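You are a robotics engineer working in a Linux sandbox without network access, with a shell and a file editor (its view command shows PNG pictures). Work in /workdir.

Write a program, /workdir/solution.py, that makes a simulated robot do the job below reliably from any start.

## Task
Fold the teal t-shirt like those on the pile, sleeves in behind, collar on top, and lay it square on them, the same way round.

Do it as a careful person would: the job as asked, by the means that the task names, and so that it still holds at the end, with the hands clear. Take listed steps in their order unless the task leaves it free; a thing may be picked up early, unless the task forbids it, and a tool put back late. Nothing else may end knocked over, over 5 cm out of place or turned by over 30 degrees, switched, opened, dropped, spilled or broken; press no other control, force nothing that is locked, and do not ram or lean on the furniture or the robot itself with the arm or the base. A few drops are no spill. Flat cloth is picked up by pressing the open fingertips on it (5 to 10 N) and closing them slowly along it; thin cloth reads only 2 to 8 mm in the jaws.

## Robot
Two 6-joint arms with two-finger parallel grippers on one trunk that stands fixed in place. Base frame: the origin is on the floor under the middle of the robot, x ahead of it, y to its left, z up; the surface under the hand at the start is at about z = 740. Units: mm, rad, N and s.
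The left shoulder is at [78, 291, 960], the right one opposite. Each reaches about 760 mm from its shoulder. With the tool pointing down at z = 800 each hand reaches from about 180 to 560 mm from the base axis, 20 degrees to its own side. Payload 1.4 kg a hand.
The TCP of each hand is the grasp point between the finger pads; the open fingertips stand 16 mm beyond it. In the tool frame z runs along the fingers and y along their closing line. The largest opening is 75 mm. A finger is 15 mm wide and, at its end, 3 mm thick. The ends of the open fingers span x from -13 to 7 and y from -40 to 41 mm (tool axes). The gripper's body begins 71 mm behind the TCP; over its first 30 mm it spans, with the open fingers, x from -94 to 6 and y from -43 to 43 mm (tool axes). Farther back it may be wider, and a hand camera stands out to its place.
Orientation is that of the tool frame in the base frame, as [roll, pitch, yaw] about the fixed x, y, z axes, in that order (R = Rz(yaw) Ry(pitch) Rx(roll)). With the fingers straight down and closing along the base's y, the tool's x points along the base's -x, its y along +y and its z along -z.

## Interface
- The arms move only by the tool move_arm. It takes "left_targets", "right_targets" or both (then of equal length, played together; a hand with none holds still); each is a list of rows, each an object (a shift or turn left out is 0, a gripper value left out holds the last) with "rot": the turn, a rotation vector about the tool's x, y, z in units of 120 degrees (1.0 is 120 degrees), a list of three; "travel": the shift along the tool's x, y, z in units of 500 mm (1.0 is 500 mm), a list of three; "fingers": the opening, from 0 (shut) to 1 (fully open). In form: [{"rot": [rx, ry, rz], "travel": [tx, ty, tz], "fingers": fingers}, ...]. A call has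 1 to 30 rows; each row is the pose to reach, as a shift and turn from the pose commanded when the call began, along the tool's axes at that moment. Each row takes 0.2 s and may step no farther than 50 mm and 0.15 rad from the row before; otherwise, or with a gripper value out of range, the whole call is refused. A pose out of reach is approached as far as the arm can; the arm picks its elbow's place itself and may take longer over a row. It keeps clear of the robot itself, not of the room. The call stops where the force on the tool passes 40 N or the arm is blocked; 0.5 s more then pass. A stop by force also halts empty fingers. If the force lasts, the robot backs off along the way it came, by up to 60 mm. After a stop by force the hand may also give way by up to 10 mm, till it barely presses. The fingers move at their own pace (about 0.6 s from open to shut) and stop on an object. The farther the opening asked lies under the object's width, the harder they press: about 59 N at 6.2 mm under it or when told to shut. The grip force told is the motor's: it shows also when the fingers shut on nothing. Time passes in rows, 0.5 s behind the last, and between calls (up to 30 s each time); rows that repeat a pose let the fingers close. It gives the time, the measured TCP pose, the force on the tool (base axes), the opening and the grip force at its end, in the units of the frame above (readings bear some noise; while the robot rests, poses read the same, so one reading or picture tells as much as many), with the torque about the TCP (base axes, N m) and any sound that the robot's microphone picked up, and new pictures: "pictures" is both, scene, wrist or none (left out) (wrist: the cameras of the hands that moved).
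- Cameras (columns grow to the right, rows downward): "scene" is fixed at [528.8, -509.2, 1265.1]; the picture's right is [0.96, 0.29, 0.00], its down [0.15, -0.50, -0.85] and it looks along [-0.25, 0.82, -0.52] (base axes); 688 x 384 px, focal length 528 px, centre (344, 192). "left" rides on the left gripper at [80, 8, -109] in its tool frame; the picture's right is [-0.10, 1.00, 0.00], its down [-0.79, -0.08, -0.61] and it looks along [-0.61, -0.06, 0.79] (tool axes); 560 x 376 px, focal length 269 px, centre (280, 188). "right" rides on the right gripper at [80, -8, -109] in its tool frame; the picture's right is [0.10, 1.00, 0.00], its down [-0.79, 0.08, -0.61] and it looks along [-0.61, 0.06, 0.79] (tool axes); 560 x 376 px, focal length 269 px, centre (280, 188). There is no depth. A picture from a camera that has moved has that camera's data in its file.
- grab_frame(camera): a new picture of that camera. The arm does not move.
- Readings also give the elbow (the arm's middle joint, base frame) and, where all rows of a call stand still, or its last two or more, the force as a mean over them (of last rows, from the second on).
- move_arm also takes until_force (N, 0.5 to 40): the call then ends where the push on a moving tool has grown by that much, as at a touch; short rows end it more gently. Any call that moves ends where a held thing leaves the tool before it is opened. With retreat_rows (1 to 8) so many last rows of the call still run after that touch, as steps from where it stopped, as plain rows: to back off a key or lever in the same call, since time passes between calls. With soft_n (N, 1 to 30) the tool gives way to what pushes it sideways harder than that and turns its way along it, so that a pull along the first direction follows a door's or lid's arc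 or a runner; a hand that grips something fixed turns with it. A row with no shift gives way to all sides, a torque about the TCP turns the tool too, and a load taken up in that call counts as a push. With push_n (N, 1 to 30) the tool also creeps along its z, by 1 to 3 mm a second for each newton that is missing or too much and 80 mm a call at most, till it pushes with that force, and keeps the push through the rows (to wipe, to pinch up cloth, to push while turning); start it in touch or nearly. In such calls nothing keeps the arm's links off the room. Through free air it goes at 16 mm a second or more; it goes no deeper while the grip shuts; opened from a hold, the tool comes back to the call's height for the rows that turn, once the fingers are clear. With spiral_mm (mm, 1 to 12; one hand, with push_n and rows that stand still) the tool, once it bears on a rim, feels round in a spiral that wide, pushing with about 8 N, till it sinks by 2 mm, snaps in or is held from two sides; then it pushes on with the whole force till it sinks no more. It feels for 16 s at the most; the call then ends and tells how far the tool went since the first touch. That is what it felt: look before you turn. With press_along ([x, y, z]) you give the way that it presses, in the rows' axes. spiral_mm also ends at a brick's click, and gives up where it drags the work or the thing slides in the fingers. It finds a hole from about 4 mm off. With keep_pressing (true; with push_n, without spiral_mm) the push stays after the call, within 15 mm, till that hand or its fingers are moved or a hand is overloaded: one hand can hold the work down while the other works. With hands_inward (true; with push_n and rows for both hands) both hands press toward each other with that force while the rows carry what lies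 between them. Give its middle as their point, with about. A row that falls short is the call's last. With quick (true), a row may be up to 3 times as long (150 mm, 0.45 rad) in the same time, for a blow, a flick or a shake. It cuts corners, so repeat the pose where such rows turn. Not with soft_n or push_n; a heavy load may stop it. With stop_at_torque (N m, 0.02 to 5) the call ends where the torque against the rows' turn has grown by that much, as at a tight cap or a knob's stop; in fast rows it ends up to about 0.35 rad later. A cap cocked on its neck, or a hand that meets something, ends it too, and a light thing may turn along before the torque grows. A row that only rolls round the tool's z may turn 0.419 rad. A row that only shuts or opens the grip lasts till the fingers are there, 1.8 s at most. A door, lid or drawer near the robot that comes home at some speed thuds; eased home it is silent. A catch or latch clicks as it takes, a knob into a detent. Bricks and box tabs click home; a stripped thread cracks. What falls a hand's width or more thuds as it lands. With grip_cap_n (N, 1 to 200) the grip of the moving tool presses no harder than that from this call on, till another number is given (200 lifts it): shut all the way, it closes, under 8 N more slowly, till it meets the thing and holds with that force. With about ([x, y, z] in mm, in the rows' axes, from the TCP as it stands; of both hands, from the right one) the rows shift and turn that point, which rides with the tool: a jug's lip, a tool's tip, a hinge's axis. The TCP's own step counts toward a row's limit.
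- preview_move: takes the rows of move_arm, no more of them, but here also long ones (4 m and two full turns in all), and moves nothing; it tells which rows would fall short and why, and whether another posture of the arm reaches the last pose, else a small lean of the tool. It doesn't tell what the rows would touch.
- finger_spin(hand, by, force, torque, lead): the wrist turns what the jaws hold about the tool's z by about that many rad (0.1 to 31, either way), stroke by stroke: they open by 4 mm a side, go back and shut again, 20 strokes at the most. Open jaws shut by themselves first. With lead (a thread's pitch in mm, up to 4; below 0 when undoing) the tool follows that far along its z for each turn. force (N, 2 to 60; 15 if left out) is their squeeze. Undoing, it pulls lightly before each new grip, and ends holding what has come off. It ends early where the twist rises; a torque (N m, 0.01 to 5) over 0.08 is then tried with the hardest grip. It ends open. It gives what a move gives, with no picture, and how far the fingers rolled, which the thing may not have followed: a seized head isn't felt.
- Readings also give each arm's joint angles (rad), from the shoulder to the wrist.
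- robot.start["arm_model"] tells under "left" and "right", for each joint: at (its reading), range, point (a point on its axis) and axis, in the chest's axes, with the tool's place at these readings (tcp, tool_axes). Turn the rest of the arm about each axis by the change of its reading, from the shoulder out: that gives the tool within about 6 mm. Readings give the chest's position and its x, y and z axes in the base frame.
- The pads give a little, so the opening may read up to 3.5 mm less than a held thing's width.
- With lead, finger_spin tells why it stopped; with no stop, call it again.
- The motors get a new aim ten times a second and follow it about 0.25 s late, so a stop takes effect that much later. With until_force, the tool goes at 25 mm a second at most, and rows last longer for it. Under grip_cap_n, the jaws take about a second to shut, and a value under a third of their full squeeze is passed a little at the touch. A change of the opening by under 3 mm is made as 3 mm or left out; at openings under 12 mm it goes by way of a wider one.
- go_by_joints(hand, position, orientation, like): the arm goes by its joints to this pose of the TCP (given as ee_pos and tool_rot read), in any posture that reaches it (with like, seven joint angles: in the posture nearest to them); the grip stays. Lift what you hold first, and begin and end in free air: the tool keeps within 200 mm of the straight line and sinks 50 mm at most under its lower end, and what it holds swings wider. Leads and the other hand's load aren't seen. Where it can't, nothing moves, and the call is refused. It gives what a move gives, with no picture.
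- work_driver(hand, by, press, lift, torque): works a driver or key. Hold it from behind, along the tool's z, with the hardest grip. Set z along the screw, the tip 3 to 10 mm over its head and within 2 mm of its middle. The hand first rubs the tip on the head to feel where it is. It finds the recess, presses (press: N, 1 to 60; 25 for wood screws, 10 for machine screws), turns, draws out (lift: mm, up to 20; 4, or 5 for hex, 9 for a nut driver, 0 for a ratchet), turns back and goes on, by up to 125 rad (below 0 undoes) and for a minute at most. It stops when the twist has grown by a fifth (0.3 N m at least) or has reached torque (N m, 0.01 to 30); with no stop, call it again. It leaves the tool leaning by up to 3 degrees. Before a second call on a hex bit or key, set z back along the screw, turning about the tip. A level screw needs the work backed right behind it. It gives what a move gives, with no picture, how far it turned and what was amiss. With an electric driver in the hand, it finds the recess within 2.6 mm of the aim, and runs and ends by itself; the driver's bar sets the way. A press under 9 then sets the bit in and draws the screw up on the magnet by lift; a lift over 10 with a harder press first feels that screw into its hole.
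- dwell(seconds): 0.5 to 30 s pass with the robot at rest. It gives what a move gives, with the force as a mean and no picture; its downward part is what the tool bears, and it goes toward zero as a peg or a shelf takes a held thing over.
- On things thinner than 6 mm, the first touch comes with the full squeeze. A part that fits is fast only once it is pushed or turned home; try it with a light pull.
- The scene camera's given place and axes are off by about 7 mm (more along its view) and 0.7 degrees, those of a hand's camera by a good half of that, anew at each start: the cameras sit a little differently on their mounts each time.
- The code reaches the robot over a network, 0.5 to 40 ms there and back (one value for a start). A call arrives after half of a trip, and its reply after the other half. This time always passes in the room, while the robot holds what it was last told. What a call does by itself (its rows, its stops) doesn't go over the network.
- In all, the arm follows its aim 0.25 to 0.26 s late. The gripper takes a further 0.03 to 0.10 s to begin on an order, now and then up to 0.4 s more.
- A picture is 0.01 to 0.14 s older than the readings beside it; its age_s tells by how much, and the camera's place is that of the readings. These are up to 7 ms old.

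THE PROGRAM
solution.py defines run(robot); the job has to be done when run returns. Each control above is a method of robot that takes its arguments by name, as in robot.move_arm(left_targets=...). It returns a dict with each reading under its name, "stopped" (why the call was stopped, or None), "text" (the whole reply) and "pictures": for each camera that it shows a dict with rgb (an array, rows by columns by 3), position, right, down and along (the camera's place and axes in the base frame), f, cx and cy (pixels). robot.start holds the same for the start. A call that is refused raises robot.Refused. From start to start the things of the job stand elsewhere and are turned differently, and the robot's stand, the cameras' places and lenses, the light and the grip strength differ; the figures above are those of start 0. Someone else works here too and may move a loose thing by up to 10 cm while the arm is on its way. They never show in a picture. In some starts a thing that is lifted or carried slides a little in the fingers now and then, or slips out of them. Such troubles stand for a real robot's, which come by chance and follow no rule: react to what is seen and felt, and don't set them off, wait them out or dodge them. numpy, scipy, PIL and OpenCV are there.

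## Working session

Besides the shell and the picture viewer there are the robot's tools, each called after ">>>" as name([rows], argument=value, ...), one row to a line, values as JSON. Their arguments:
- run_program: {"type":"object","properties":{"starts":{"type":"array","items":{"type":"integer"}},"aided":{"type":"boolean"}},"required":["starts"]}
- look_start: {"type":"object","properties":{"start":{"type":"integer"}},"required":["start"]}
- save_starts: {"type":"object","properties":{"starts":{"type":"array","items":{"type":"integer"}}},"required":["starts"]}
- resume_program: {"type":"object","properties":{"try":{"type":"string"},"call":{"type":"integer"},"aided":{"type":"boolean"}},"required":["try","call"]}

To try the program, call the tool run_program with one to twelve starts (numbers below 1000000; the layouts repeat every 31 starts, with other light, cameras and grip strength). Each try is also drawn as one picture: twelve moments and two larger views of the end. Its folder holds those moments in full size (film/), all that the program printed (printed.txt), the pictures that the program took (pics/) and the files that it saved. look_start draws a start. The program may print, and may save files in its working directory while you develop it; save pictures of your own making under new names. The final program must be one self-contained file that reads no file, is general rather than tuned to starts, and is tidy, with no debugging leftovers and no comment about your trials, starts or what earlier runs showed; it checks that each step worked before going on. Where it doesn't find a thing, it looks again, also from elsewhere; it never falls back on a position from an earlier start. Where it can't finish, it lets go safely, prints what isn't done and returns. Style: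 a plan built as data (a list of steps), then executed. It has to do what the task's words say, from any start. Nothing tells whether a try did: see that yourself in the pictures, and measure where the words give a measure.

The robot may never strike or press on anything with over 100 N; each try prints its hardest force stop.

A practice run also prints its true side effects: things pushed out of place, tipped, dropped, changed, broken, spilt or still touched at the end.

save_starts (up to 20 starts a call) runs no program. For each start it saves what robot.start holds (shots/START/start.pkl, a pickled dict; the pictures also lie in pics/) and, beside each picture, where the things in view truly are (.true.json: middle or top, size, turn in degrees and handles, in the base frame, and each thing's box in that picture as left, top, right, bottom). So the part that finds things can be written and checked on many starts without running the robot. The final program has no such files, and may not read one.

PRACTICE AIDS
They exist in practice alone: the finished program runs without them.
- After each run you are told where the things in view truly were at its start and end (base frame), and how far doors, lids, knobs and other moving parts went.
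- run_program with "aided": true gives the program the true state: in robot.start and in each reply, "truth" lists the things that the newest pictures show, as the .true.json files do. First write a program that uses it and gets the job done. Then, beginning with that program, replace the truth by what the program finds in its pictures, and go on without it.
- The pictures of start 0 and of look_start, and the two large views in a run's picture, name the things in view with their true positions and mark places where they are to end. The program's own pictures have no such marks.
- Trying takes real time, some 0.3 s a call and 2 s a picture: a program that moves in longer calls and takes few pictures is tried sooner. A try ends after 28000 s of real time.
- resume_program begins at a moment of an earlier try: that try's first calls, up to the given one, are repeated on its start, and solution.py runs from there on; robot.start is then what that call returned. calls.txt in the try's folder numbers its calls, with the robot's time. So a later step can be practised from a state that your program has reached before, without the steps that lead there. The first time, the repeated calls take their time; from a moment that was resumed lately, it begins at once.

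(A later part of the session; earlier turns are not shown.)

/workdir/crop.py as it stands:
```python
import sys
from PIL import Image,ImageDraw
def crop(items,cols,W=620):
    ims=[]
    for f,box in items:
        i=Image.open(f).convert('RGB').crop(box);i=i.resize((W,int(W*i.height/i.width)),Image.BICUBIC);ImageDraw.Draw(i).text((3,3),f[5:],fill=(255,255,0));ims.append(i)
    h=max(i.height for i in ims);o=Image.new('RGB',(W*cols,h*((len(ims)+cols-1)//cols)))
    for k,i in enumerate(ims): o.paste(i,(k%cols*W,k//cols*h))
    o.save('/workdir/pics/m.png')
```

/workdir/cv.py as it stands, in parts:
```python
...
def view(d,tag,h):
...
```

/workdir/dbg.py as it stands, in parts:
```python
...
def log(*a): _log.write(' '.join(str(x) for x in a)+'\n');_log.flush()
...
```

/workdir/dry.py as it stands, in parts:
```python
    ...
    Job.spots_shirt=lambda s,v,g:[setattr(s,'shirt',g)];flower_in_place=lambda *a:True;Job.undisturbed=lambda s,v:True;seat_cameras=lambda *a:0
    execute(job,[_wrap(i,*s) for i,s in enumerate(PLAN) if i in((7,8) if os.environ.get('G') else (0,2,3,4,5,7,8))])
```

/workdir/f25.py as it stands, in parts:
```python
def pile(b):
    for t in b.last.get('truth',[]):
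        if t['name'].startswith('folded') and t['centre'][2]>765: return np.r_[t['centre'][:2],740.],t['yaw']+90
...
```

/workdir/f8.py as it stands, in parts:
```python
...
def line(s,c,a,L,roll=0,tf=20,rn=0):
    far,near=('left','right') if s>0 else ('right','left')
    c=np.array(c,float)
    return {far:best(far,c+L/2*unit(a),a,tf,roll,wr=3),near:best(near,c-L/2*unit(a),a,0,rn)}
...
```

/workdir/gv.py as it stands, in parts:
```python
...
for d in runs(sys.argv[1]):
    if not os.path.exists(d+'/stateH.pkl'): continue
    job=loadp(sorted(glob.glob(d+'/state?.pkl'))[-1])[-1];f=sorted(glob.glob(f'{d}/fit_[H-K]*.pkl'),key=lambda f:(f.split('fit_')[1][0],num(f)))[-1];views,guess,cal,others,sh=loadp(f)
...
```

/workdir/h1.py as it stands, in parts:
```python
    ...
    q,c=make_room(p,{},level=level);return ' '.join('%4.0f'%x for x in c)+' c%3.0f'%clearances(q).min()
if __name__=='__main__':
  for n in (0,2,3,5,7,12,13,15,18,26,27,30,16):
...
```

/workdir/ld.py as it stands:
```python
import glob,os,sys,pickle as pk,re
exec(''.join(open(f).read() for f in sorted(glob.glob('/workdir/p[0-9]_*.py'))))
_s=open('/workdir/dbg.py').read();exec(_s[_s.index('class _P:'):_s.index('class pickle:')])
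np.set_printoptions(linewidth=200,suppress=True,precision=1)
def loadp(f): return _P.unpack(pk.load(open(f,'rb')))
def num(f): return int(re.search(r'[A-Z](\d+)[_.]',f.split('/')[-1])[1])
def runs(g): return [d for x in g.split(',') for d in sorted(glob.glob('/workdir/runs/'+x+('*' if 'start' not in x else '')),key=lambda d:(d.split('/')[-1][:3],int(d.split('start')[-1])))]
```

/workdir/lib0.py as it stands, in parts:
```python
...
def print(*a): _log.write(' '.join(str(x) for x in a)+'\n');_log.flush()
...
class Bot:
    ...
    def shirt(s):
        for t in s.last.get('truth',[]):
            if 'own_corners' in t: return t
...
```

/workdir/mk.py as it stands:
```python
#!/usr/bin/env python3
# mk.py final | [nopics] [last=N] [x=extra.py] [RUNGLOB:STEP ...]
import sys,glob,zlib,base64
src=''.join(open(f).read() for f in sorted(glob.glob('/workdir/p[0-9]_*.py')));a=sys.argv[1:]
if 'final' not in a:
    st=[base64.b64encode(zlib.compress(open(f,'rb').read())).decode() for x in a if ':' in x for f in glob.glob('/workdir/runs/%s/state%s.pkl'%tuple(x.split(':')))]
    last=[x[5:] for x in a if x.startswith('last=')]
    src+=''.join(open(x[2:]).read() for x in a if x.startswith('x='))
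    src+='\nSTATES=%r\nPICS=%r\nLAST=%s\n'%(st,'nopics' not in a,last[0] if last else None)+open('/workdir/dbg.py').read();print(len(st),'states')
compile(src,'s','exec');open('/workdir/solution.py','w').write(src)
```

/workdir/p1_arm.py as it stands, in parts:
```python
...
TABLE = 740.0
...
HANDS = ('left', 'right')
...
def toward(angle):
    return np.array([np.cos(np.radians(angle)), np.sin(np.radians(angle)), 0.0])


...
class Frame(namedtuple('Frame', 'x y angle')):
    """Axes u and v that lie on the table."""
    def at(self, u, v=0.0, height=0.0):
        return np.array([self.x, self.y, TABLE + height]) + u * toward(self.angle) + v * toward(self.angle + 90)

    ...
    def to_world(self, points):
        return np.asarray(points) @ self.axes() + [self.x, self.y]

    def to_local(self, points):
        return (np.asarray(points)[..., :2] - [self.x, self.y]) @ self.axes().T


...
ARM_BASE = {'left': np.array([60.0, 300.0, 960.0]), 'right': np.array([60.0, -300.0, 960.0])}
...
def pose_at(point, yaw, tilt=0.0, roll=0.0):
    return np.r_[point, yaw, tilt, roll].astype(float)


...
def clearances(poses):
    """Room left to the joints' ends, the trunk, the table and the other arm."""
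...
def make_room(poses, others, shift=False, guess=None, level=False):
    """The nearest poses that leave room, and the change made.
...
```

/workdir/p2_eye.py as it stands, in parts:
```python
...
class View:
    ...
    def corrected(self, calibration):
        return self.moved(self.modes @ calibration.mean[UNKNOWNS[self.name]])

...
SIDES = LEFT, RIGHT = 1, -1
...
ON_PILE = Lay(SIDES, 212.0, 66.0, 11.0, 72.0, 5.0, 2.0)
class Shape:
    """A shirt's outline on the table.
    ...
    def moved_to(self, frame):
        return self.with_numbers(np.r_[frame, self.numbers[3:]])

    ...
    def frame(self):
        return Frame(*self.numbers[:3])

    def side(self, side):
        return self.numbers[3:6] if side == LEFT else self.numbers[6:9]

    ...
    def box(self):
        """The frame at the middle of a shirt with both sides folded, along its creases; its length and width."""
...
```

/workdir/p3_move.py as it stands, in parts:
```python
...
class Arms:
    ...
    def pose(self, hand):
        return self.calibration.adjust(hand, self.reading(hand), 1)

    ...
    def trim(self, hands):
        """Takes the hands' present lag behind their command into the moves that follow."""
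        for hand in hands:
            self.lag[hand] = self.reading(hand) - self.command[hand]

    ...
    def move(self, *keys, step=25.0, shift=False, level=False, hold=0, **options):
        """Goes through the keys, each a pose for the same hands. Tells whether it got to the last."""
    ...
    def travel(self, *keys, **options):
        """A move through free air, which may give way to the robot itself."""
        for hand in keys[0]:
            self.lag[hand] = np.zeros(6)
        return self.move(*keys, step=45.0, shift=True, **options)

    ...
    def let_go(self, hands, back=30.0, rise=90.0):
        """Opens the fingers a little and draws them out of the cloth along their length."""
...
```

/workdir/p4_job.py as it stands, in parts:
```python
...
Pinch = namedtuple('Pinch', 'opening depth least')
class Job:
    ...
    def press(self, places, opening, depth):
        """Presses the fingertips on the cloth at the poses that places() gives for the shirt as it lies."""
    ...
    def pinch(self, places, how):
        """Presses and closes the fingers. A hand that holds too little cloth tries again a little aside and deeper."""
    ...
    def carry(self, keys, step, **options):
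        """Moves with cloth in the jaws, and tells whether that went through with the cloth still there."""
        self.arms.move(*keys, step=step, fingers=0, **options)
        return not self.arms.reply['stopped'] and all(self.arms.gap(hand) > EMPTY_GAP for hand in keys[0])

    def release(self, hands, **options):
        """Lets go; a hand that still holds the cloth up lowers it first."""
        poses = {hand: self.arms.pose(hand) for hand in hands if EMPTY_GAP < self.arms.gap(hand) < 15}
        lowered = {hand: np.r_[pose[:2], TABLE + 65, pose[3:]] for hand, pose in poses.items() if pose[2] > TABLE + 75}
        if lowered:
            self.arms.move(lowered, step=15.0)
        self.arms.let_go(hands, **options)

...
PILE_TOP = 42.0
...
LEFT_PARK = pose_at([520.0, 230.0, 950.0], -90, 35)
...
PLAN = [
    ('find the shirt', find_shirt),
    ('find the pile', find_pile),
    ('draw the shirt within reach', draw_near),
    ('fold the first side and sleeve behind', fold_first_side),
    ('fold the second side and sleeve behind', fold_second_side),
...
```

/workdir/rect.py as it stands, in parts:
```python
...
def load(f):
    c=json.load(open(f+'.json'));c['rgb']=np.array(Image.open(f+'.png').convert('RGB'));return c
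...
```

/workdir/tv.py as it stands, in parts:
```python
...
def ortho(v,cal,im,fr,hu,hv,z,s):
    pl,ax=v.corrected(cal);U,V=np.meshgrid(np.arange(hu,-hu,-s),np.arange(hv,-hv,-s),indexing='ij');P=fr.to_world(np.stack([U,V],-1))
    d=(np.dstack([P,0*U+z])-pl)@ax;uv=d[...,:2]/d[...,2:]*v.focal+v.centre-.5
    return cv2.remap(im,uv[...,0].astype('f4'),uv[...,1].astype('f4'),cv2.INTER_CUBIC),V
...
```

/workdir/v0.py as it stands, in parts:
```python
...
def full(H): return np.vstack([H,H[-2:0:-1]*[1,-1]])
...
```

```bash
cd /workdir && ls runs/047_start13 | grep -E "fit_|state" | tr '\n' ' '; ls -d runs/047* | tr '\n' ' '; sed -n '/^TOW\|^CORNER/,/^PLAN/p' runs/047_start13/solution.py | head -90; python3 tv.py '047*' G 1.6
```

```text
fit_A1.pkl fit_A2.pkl fit_B0.pkl fit_B2.pkl fit_C0.pkl fit_C1.pkl fit_D0.pkl fit_D4.pkl fit_E4.pkl fit_F5.pkl fit_G10.pkl stateA.pkl stateB.pkl stateC.pkl stateD.pkl stateE.pkl stateF.pkl stateG.pkl runs/047_start0 runs/047_start11 runs/047_start12 runs/047_start13 runs/047_start16 runs/047_start18 runs/047_start2 runs/047_start23 runs/047_start26 runs/047_start4 runs/047_start8 runs/047_start9 CORNER_INSET = (27.0, 28.0)
DIAGONAL = -142.0
CARRY_HEIGHT, TRAIL = 135.0, 120.0
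PILE_TOP = 42.0
LEFT_PARK = pose_at([520.0, 230.0, 950.0], -90, 35)


def corner_of(shirt):
    end, crease, _ = shirt.side(RIGHT)
    return shirt.frame.at(end + CORNER_INSET[0], CORNER_INSET[1] - crease)


def towing(point, heading, height, roll=20.0):
    return {'right': pose_at(point + height * UP, heading + 90, 0, roll)}


def tow_path(start, heading, end, last_heading, run, radius=35.0):
    """Places and headings of the towed corner: a turn, a straight, a turn, and a last straight of about `run`.

    The part of the shirt that lies on the table follows the corner like a trailer."""
    tail, staging = start - TRAIL * toward(heading), end - (TRAIL + run) * toward(last_heading)

    def arc(tail, first, last):
        sense = np.sign(last - first)
        centre = tail + sense * radius * toward(first + 90)
        return [(centre - sense * radius * toward(angle + 90), angle) for angle in np.linspace(first, last, int(abs(last - first) / 12) + 2)]

    course = bearing(staging - tail)
    for _ in range(5):
        tails = arc(tail, heading, course)
        course = bearing(staging - tails[-1][0])
    cut = radius * np.tan(np.radians(abs(last_heading - course) / 2))
    tails += arc(staging - cut * toward(course), course, last_heading)
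    return [(tail + TRAIL * toward(angle), angle) for tail, angle in tails]


def lay_on_pile(job):
    """Tows the folded shirt by its closed near right corner to behind the pile, and diagonally onto it."""
    arms = job.arms
    arms.travel({'left': LEFT_PARK}, fingers=1)
    job.pinch(lambda shirt: towing(corner_of(shirt), shirt.box()[0].angle + DIAGONAL, 4, 10), 0.65, 15, 3.5)
    box, goal, corner = job.shirt.box()[0], job.pile.box()[0], corner_of(job.shirt)
    end, heading, last_heading = goal.at(*box.to_local(corner)), box.angle + DIAGONAL, goal.angle + DIAGONAL
    start = corner - 45 * toward(heading)
    path = tow_path(start, heading, end, last_heading, 205)
    job.carry(towing(corner - 5 * toward(heading), heading, 50), towing(start, heading, CARRY_HEIGHT), step=20.0)
    half = len(path) // 2
    for part in (path[1:half], path[half:]):
        job.carry(*(towing(point, angle, CARRY_HEIGHT) for point, angle in part), step=25.0)
    job.carry(towing(end - 110 * toward(last_heading), last_heading, PILE_TOP + 115), step=20.0)
    arms.trim(['right'])
    job.carry(*(towing(end - back * toward(last_heading), last_heading, PILE_TOP + height) for back, height in ((50, 80), (12, 40))), step=15.0)
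    arms.trim(['right'])
    job.carry(towing(end, last_heading, PILE_TOP + 12), step=10.0, hold=1)
    arms.let_go(['right'], 0.3, 40, 80)
    job.shirt = job.shirt.moved_to(Frame(*goal.at(*box.to_local(job.shirt.frame.at(0)))[:2], job.shirt.frame.angle + goal.angle - box.angle))
    job.shirt.lay = ON_PILE
    views = []
    for aside in (-35, 55, 10):
        views += job.views_from({'right': viewpoint(goal.at(0), bearing(goal.at(0) - ARM_BASE['right']) + aside, 200, 420)})
    job.shirt = job.locate(views, job.shirt, [])


PLAN = [Traceback (most recent call last):
  File "/workdir/tv.py", line 21, in <module>
    T=[t for d in runs(sys.argv[1]) for st in sys.argv[2] for t in [tile(d,st,float(sys.argv[3]) if len(sys.argv)>3 else 1.5)] if t is not None];rows=[[]]
                                                                    ~~~~^^^^^^^^^^^^^^^^^^^^^^^^^^^^^^^^^^^^^^^^^^^^^^^^^^^^^
  File "/workdir/tv.py", line 9, in tile
    f=fs[k];views,guess,cal,others,sh=loadp(f);n=num(f);two=len(sh.lay.folded)==2
                                      ~~~~~^^^
  File "/workdir/ld.py", line 5, in loadp
    def loadp(f): return _P.unpack(pk.load(open(f,'rb')))
                         ~~~~~~~~~^^^^^^^^^^^^^^^^^^^^^^^
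  File "<string>", line 12, in unpack
  File "<string>", line 12, in <genexpr>
  File "<string>", line 14, in unpack
  File "<string>", line 13, in unpack
TypeError: Lay.__new__() missing 1 required positional argument: 'print_doubt'
```

View /workdir/pics/m.png

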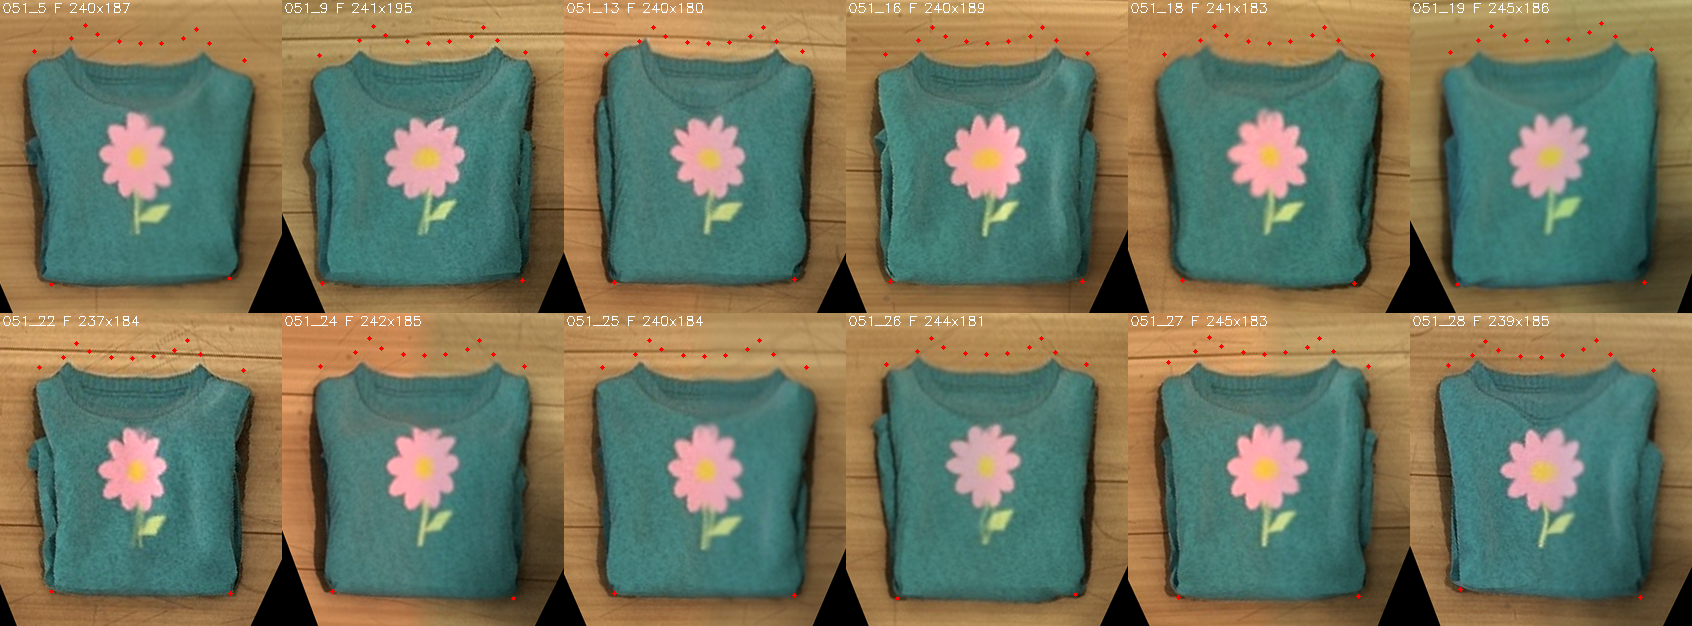

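```bash
cd /workdir && python3 -c "
from crop import crop
import glob,re
it=[]
for n in (0,2,4,8,9,11,12,13,16,18,23,26):
    f=sorted(glob.glob(f'runs/047_start{n}/G*_right.jpg'),key=lambda f:int(re.search(r'G(\d+)_',f)[1]))[-1]
    it.append((f,(170,10,390,210)))
crop(it,6,270)
"; for n in 0 2 4 8 9 11 12 13 16 18 23 26; do grep truth runs/047_start$n/log.txt | tail -1 | sed 's/.*top/top/'; done | tr '\n' ';'; python3 - <<'E'
import json,glob
t=json.load(open('/workdir/shots/19/pics/000_scene.true.json'))
print([ (x['name'],x.get('centre'),x.get('size')) for x in t['things']])
E
```

```text
top 821.0 | piles 380,-452,0 390,-449,-2;top 825.0 | piles 432,-429,-27 441,-426,-30;top 819.0 | piles 429,-439,22 437,-431,20;top 822.0 | piles 394,-436,28 400,-432,26;top 820.0 | piles 498,-509,34 503,-504,31;top 830.0 | piles 277,-466,-15 290,-465,-19;top 816.0 | piles 447,-378,20 456,-369,17;top 817.0 | piles 325,-325,10 336,-313,7;top 818.0 | piles 392,-545,-6 402,-548,-8;top 829.0 | piles 457,-308,-30 466,-305,-33;top 820.0 | piles 379,-361,-23 388,-356,-26;top 830.0 | piles 497,-367,-19 506,-365,-21;[('teal t-shirt', [521.0, -55.0, 742.0], None)]
```

View /workdir/pics/m.png

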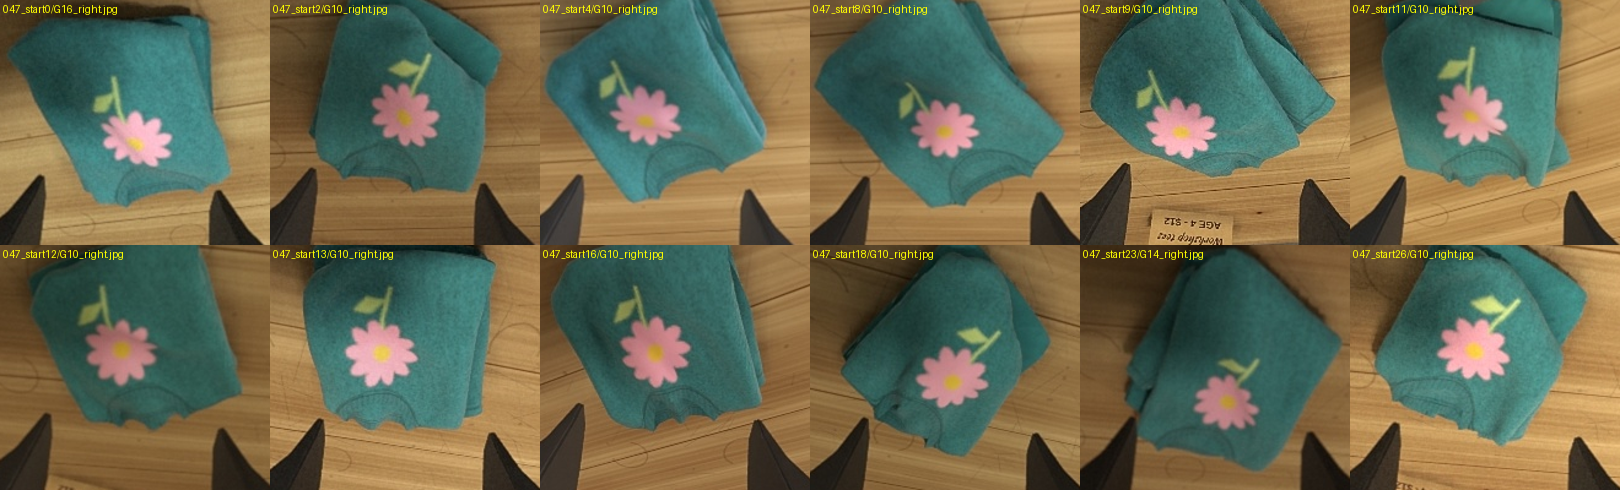

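View /workdir/runs/051_start22/film.png

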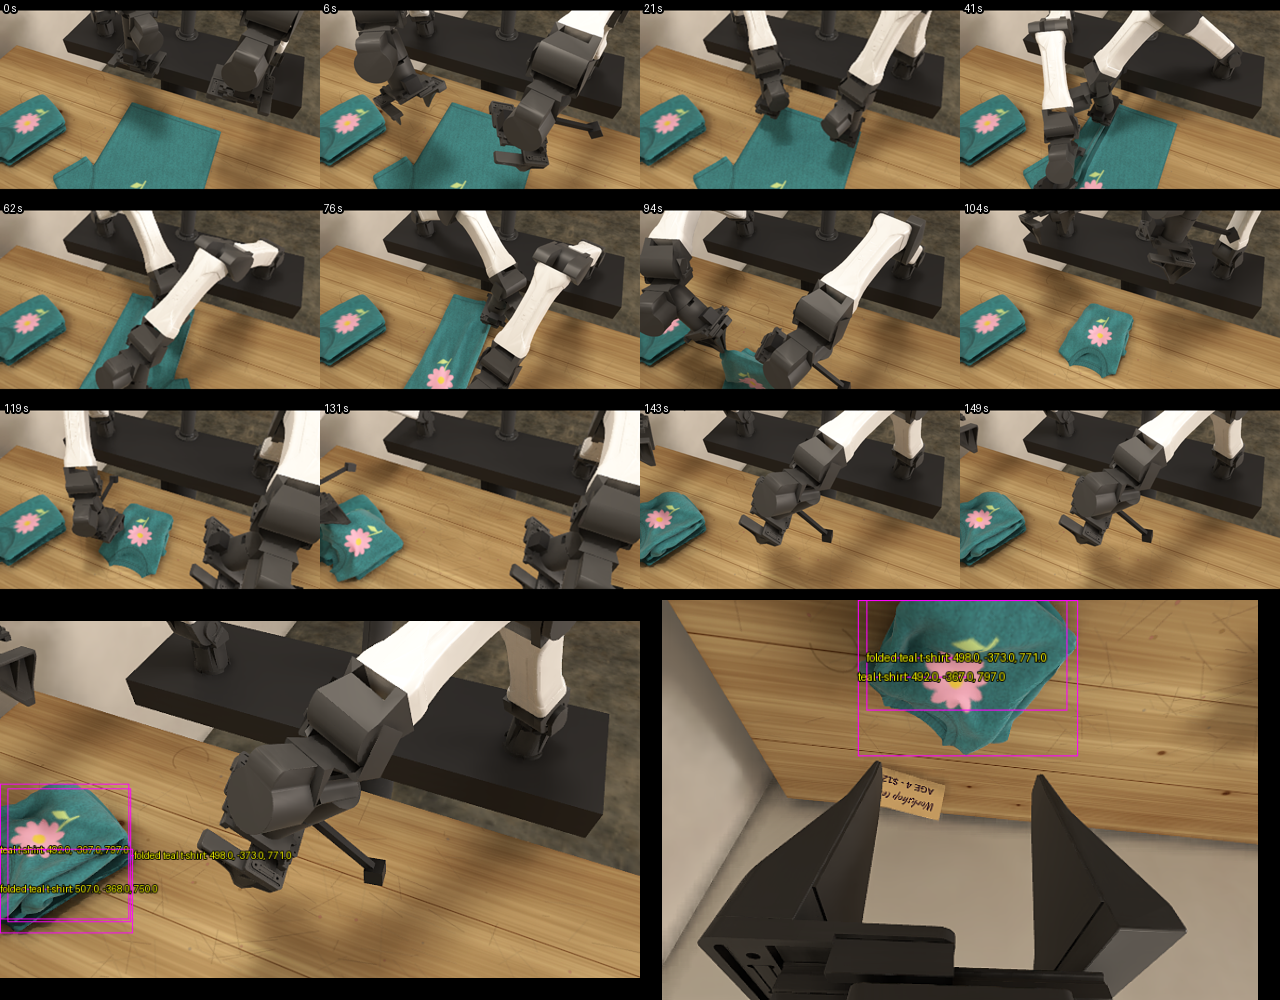

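```bash
cd /workdir && cat > w1.py <<'E'
from cv import *
from tv import ortho
T=[]
for d in runs('051*'):
    job=loadp(d+'/stateH.pkl')[-1];cal=job.arms.calibration;fr=Frame(600,-300,0);acc=None
    for tag,h in (('A0','right'),('B0','right'),('G1','right'),('G2','right'),('G0','right')):
        v=view(d,tag,h);im=ortho(v,cal,v.rgb[...,::-1].copy(),fr,480,560,740,3.2)[0]
        pl,ax=v.corrected(cal);mask=np.full(v.rgb.shape,255,'u1');mask[200:]=0
        m=ortho(v,cal,mask,fr,480,560,740,3.2)[0]>250
        acc=np.where(m,im,acc) if acc is not None else im*m
    acc=np.ascontiguousarray(acc)
    for x in range(200,1100,100): cv2.line(acc,(0,int((1080-x)/3.2)),(12,int((1080-x)/3.2)),(0,255,255));cv2.putText(acc,str(x),(13,int((1080-x)/3.2)+3),0,.3,(0,255,255))
    p=job.pile.box()[0];px=lambda q:(int((260-q[1])/3.2),int((1080-q[0])/3.2))
    cv2.polylines(acc,[np.array([px(p.at(200+a*120,215+b*92)) for a,b in((1,1),(1,-1),(-1,-1),(-1,1))])],True,(0,0,255))
    cv2.putText(acc,d[-7:],(60,12),0,.45,(255,255,255));T.append(acc)
cv2.imwrite('pics/m.png',np.vstack([np.hstack(T[i:i+4]) for i in range(0,12,4)]))
E
python3 w1.py
```

```text
(no output)
```

View /workdir/pics/m.png

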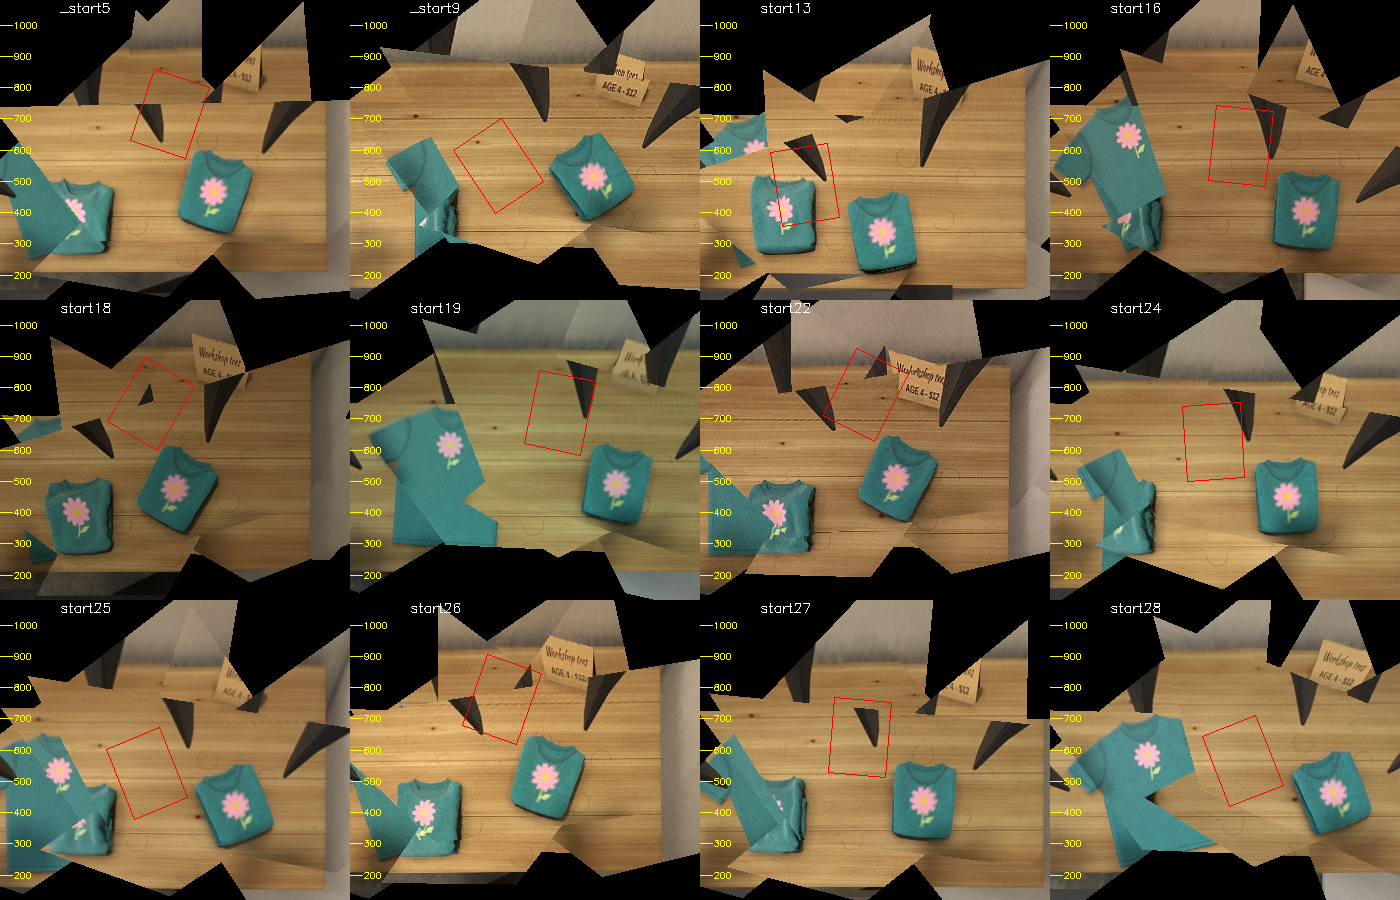

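```bash
cd /workdir; cat > w2.py <<'E'
from ld import *
PP={7:(388,-578,27),17:(329,-536,-26),19:(480,-586,-12),0:(380,-452,0),1:(409,-442,-11),2:(432,-429,-27),3:(461,-310,21),4:(429,-439,22),5:(452,-422,-18),6:(420,-410,0),8:(394,-436,28),9:(498,-509,34),10:(394,-312,-10),11:(281,-466,-17),12:(447,-378,20),13:(325,-325,10),14:(373,-301,7),15:(451,-367,-16),16:(392,-545,-6),18:(457,-308,-30),20:(429,-432,30),21:(373,-413,-11),22:(498,-373,-26),23:(379,-361,-23),24:(439,-493,4),25:(419,-483,22),26:(497,-367,-19),27:(419,-449,-4),28:(454,-630,22),29:(482,-442,-10),30:(379,-407,-12)}
def cl(p,a,tilt,roll): return clearances({'right':pose_at(p,a-90,tilt,roll)})
if __name__=='__main__':
  print('end pose: best clearance over roll, per tilt')
  for n,P in sorted(PP.items()):
    f=Frame(*P);o='%2d %s'%(n,P)
    for t in (-15,0,15,30):
        c,r=max((cl(f.at(-108,0,50),f.angle,t,r).min(),r) for r in range(-30,41,10));o+=' | %4.0f r%3d'%(c,r)+' (r10 %4.0f)'%cl(f.at(-108,0,50),f.angle,t,10).min()
    if '-' in o.split(')',1)[1].replace('r-',''): print(o)
  print('start pose')
  for a in (0,20,30,40,50):
    p=Frame(465,-15,a).at(-185,0,-12);print(a,np.round(p),[[int(cl(p,a,t,r).min()) for r in (-10,10)] for t in (-15,0,15,30)])
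  print('F end')
  for a in (0,20,30,40,50):
    for y in (-15,40):
      f=Frame(465,y,a);ps={h:pose_at(f.at(-190,s*72,14),a-90*s,35,s*30) for h,s in zip(HANDS,SIDES)};q,c=make_room(ps,{});print(a,y,np.round(clearances(ps)),np.round(c))
E
python3 w2.py
```

```text
end pose: best clearance over roll, per tilt
 9 (498, -509, 34) |    9 r 30 (r10  -29) |   77 r 40 (r10   60) |  125 r 10 (r10  125) |  131 r  0 (r10  119)
10 (394, -312, -10) |   73 r-30 (r10   32) |   83 r-30 (r10   31) |   68 r-30 (r10   35) |   40 r-30 (r10  -16)
11 (281, -466, -17) |  -17 r-30 (r10  -21) |  -21 r-30 (r10  -25) |  -21 r-30 (r10  -29) |  -21 r-30 (r10  -35)
13 (325, -325, 10) |   19 r-30 (r10  -20) |   19 r-30 (r10  -24) |   18 r-30 (r10  -27) |   17 r-30 (r10  -28)
18 (457, -308, -30) |   39 r-30 (r10    6) |   23 r-30 (r10  -26) |    6 r-30 (r10  -62) |  -13 r-30 (r10 -100)
22 (498, -373, -26) |   77 r-20 (r10   70) |   56 r-20 (r10   41) |   34 r-20 (r10    7) |    9 r-20 (r10  -34)
23 (379, -361, -23) |   46 r-30 (r10    7) |   67 r-30 (r10   10) |   55 r-30 (r10   14) |   27 r-30 (r10  -43)
26 (497, -367, -19) |  103 r 10 (r10  103) |   77 r-10 (r10   73) |   56 r-20 (r10   39) |   30 r-20 (r10   -1)
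28 (454, -630, 22) |  -27 r 30 (r10  -35) |   41 r 40 (r10   27) |  102 r 20 (r10   92) |  131 r  0 (r10  119)
start pose
0 [280. -15. 728.] [[-42, -60], [-54, -83], [-70, -110], [-89, -140]]
20 [291. -78. 728.] [[45, 45], [45, 33], [18, -2], [-12, -44]]
30 [ 305. -107.  728.] [[45, 45], [67, 63], [64, 50], [34, 17]]
40 [ 323. -134.  728.] [[45, 45], [67, 67], [64, 53], [57, 42]]
50 [ 346. -157.  728.] [[45, 45], [67, 67], [64, 63], [57, 48]]
F end
0 -15 [45. -4. 54. 27. -4. 54. 62.] [  3.  -4. -12.  -3.  -4.  12.]
0 40 [13. -4. 54. 62. -4. 54. 62.] [  3.  -4. -12.  -3.  -4.  12.]
20 -15 [114.  -4.  54.  50.  32.  54.  62.] [ -0. -15. -20.   0.   0.   0.]
20 40 [70. -4. 54. 60. 32. 54. 62.] [ -0. -15. -20.   0.   0.   0.]
30 -15 [165. -13.  54.  -6.  61.  54.  62.] [ -5.  -9. -19.  -1.  -3.   0.]
30 40 [117. -13.  54.  51.  61.  54.  62.] [ -5.  -6. -20.   0.   0.   0.]
40 -15 [172. -24.  54. -84.  97.  54.  62.] [-13.   8. -12.  -6. -17.   2.]
40 40 [172. -24.  54. -30.  97.  54.  62.] [-14.   4.  -9.  -4.  -5.   1.]
50 -15 [ 109.  -25.   54. -144.  139.   54.   62.] [-17.   8.  -9. -13. -26.   3.]
50 40 [ 163.  -25.   54. -101.  139.   54.   62.] [-17.   8.  -9.  -9. -20.   1.]
```

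```bash
cd /workdir && python3 - <<'E'
from cv import *
from crop import crop
it=[]
for n in (13,22,26,18):
    d=f'runs/051_start{n}';job=loadp(d+'/stateH.pkl')[-1];lg=open(d+'/log.txt').read()
    for k in ('H1','H2','H4','H5'):
        v=view(d,k,'scene');p=np.array(re.search(r'\[%s\] +\| r (\S+)'%k,lg)[1].split(','),float)[:3]+[0,55,0];p[2]=(p[2]+760)/2
        pl,ax=v.corrected(job.arms.calibration);q=(p-pl)@ax;c=q[:2]/q[2]*v.focal+v.centre;r=150*v.focal/q[2]
        it.append((f'{d}/{k}_scene.jpg',tuple(int(x) for x in (c[0]-r,c[1]-.8*r,c[0]+r,c[1]+.8*r))))
crop(it,4,380)
E
```

```text
(no output)
```

View /workdir/pics/m.png

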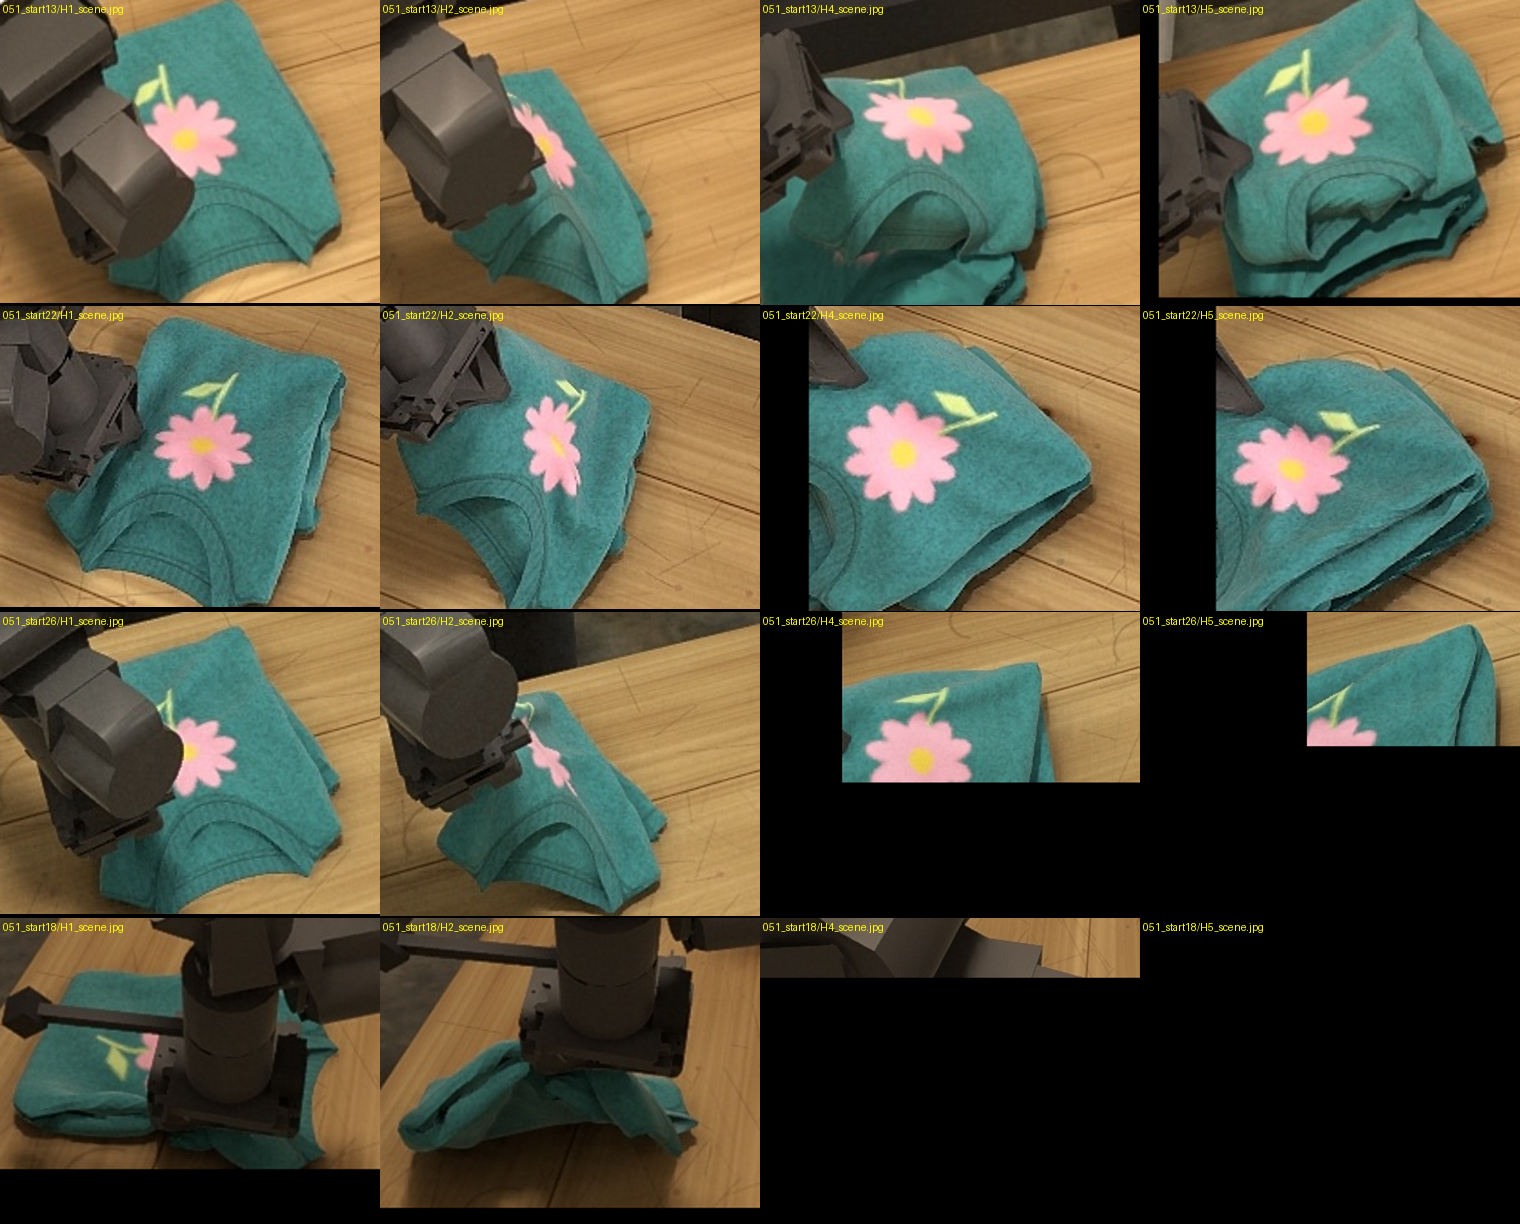

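```bash
cd /workdir; cat > x3.py <<'E'

WATCHING=0
CORNER_INSET, DIAGONAL, TRAIL = np.array([27.0, 28.0]), -141.0, 130.0
HELD = np.array([-93.0, -58.0])
CORNER_PINCH = Pinch(0.65, 15.0, 3.5)
SLIDE_U, SLIDE_DEPTH, TOW_HEIGHT = -15.0, 5.0, 100.0
STAGE_REACH = 665.0


def rectangle(box, length=240.0, width=190.0):
    return box.to_world(np.array([(1, 1), (1, -1), (-1, -1), (-1, 1)]) * [length / 2, width / 2])


def room_between(one, other):
    """The gap between two folded shirts with these middles, below zero where they overlap."""
    gaps = []
    for box, corners in ((one, rectangle(other)), (other, rectangle(one))):
        local = box.to_local(corners)
        gaps += list(np.maximum(local.min(0), -local.max(0)) - [120.0, 95.0])
    return max(gaps)


def crossing(pile):
    """The places of the shirt's middle on its way from beside the pile onto it, as straight as the reach allows."""
    axle = HELD - TRAIL * toward(DIAGONAL)[:2]
    for bend in np.arange(0.0, 4.1, 0.25):
        boxes = [pile]
        while room_between(boxes[-1], pile) < 22:
            angle = boxes[-1].angle + bend * (len(boxes) > 4)
            point = boxes[-1].at(*axle) - 10 * toward(angle + DIAGONAL)
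            boxes.append(Frame(*Frame(*point[:2], angle).at(*-axle)[:2], angle))
        if np.linalg.norm((boxes[-1].at(0) - ARM_BASE['right'])[:2]) < STAGE_REACH:
            break
    return boxes[::-1]


def carried_along(shirt, box):
    """The shirt with its middle at this place."""
    old = shirt.box()[0]
    return shirt.moved_to(Frame(*box.at(*old.to_local(shirt.frame.at(0)))[:2], shirt.frame.angle + box.angle - old.angle))


def slide_beside_pile(job):
    arms, pile = job.arms, job.pile.box()[0]
    end = crossing(pile)[0]

    def hand(box, height=0.0, tilt=0.0):
        return {'right': pose_at(box.at(SLIDE_U, 0.0, height), box.angle, tilt)}

    arms.travel({'left': LEFT_PARK}, fingers=1)
    job.press(lambda shirt: hand(shirt.box()[0]), 1.0, SLIDE_DEPTH)
    start, boxes = job.shirt.box()[0], []
    for box in np.linspace(start, end, 9)[1:]:
        box = Frame(*box)
        while room_between(box, pile) < 20:
            box = Frame(*(box.at(0) + 5 * toward(pile.angle + 90))[:2], box.angle)
        boxes.append(box)
    log('  slide', np.array(start), np.array(end), 'theta %.0f' % (end.angle - pile.angle))
    arms.move(*(hand(box, -SLIDE_DEPTH) for box in boxes), step=12.0, level=True, hold=1, pictures='both')
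    arms.let_go(['right'], 50.0, 70.0)
    return carried_along(job.shirt, end)


def lay_on_pile(job):
    arms = job.arms

    def corner(shirt):
        end, crease, _ = shirt.side(RIGHT)
        return shirt.frame.at(*CORNER_INSET + [end, -crease])

    def hand(point, angle, height, roll=20.0):
        return {'right': pose_at(np.r_[point[:2], TABLE + height], angle + DIAGONAL + 90, tilt, roll)}

    arms.travel({'left': LEFT_PARK}, fingers=1)
    tilt = 0.0
    tilt = make_room(hand(corner(job.shirt), job.shirt.box()[0].angle, -15, 10), {}, level=True)[0]['right'][4]
    job.pinch(lambda shirt: hand(corner(shirt), shirt.box()[0].angle, 4, 10), CORNER_PINCH)
    start, boxes = job.shirt.box()[0], crossing(job.pile.box()[0])
    held = start.to_local(arms.pose('right'))
    log('  cross', np.array(start), np.array(boxes[0]), 'held', held, 'tilt %.0f' % tilt, 'n', len(boxes))
    off = np.array(start) - np.array(boxes[0])
    boxes = [Frame(*(np.array(box) + off * max(0, 1 - 1.5 * index / len(boxes)))) for index, box in enumerate(boxes)]

    def key(box, height, support):
        short = 0.0022 * max(height - support - 10, 0) ** 2
        return hand(box.at(*held) - short * toward(box.angle + DIAGONAL), box.angle, height)

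    job.carry([key(start, 45, 0), key(start, TOW_HEIGHT, 0)], 20.0)
    count = len(boxes) - 1
    keys = [key(box, TOW_HEIGHT + (TOP_HEIGHT - TOW_HEIGHT) * index / count, PILE_TOP * index / count) for index, box in enumerate(boxes)]
    job.carry(keys[2:count // 2 + 1:2], 25.0)
    job.carry(keys[count // 2 + 1:-4:2], 25.0)
    arms.trim(['right'])
    job.carry([key(boxes[-3], PILE_TOP + 45, PILE_TOP), key(boxes[-2], PILE_TOP + 28, PILE_TOP)], 15.0)
    arms.trim(['right'])
    job.carry([key(boxes[-1], PILE_TOP + 12, PILE_TOP)], 10.0)
    job.release(['right'], back=40.0, rise=80.0)
    return Shape(ON_PILE, job.pile.frame)


TOP_HEIGHT = 110.0
PLAN[7:8] = [('slide', slide_beside_pile), ('lay', lay_on_pile)]
E
sed -i 's/if i in((7,8) if/if i in((7,8,9) if/; s/(0,2,3,4,5,7,8))/(0,2,3,4,5,7,8,9))/; s/30:(379,-407,-12)}/30:(379,-407,-12),22:(498,-373,-26),28:(454,-630,22)}/' dry.py
./mk.py x=x3.py && G=1 python3 dry.py 22 13 9 18 19 28 11 17 3 26; grep -E "START|slide |cross|TIGHT|FAIL|Error" /tmp/d/log.txt | grep -v STEP| cut -c1-170; sed -n '/START 22/,/START 13/p' /tmp/d/log.txt | grep "| r" | cut -c1-60
```

```text
0 states
START 22
  slide [392.   0.   0.] [ 717.  -202.3   40. ] theta 66
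  cross [ 717.  -202.3   40. ] [ 717.  -202.3   40. ] held [-92. -62.] tilt 32 n 29
START 13
  slide [392.   0.   0.] [547.6 -68.5  10. ] theta 0
  cross [547.6 -68.5  10. ] [547.6 -68.5  10. ] held [-92. -62.] tilt 0 n 35
START 9
  slide [392.   0.   0.] [ 597.  -184.1   34. ] theta 0
  cross [ 597.  -184.1   34. ] [ 597.  -184.1   34. ] held [-92. -62.] tilt 0 n 35
START 18
  slide [392.   0.   0.] [ 706.8 -161.2   26.2] theta 56
  cross [ 706.8 -161.2   26.2] [ 706.8 -161.2   26.2] held [-92. -62.] tilt 22 n 30
START 19
  slide [392.   0.   0.] [ 719.1 -384.7   21.8] theta 34
  cross [ 719.1 -384.7   21.8] [ 719.1 -384.7   21.8] held [-92. -62.] tilt 30 n 32
START 28
  slide [392.   0.   0.] [ 618.4 -332.8   22. ] theta 0
  cross [ 618.4 -332.8   22. ] [ 618.4 -332.8   22. ] held [-92. -62.] tilt 5 n 35
START 11
  slide [392.   0.   0.] [ 595.8 -338.5  -17. ] theta 0
  cross [ 595.8 -338.5  -17. ] [ 595.8 -338.5  -17. ] held [-92. -62.] tilt 0 n 35
START 17
  slide [392.   0.   0.] [ 659.8 -459.3  -26. ] theta 0
  cross [ 659.8 -459.3  -26. ] [ 659.8 -459.3  -26. ] held [-92. -62.] tilt 0 n 35
START 3
  slide [392.   0.   0.] [630.5 -15.7  21. ] theta 0
  cross [630.5 -15.7  21. ] [630.5 -15.7  21. ] held [-92. -62.] tilt 5 n 35
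START 26
  slide [392.   0.   0.] [ 704.8 -167.4   43.5] theta 62
  cross [ 704.8 -167.4   43.5] [ 704.8 -167.4   43.5] held [-92. -62.] tilt 30 n 30
   c2 t4   | r 377,0,840,-0,0,-0 lag 0,-0,0,0,-0,0 F-1,0,-0 
   c3 t6 [H-1]  | r 377,-0,784,-0,0,-0 lag 0,-0,0,0,-0,-0 F-
   c4 t7   | r 377,-0,762,-0,0,-0 lag 0,-0,0,0,-0,-0 F-1,0,-
   c5 t8   | r 377,-0,735,-0,0,-0 lag 0,-0,0,0,-0,-0 F-1,0,-
   c7 t17 [H-1]  | r 704,-212,735,36,43,-0 lag 0,0,0,0,-0,-0
   c8 t18   | r 704,-212,735,36,43,-0 lag 0,0,0,0,-0,-0 F-1,
   c9 t19   | r 677,-232,772,36,43,-0 lag 0,0,0,0,0,0 F-1,0,
   c10 t20   | r 677,-232,842,36,43,-0 lag 0,0,0,0,0,-0 F-1,
   c11 t21 [H-1]  | l 570,-18,995,-59,45,5 lag 0,0,-0,0,-0,0
   c13 t26   | r 682,-309,843,-11,34,10 lag 0,0,0,0,0,0 F-1,
   c14 t27 [I-1]  | r 686,-309,788,-11,32,10 lag 0,0,0,0,0,0
   c15 t28   | r 686,-309,766,-11,32,10 lag 0,0,0,0,0,-0 F-1
   c16 t29   | r 686,-309,729,-11,32,10 lag 0,0,0,0,0,-0 F-1
   c17 t30 [I-1]  | r 686,-309,729,-11,32,10 lag 0,0,0,0,0,-
   c18 t32 [I-1]  | r 690,-291,840,-11,33,20 lag 0,0,0,0,0,-
   c19 t34 [I-1]  | r 553,-380,845,-50,32,20 lag 0,0,-0,0,0,
   c20 t35 [I-1]  | r 447,-380,848,-74,32,20 lag 0,0,-0,0,0,
   c21 t37 [I-1]  | r 398,-386,810,-77,32,20 lag 0,0,-0,0,0,
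   c22 t38 [I-1]  | r 388,-388,794,-77,32,20 lag 0,0,-0,0,0,
   c23 t38   | r 388,-388,794,-77,32,20 lag 0,0,-0,0,0,0 F-1
   c24 t39   | r 372,-370,826,-77,32,20 lag -0,0,-0,0,0,0 F-
   c25 t40   | r 372,-370,906,-77,32,20 lag -0,0,-0,0,0,0 F-
   c26 t42 [I-1]  | r 437,-328,1030,-44,11,5 lag -0,0,-0,0,0
   c27 t45 [I-1]  | r 436,-411,1025,46,8,-8 lag -0,0,-0,0,0,
   c28 t48 [I-1]  | r 422,-370,1034,1,13,-1 lag -0,0,-0,0,0,
```

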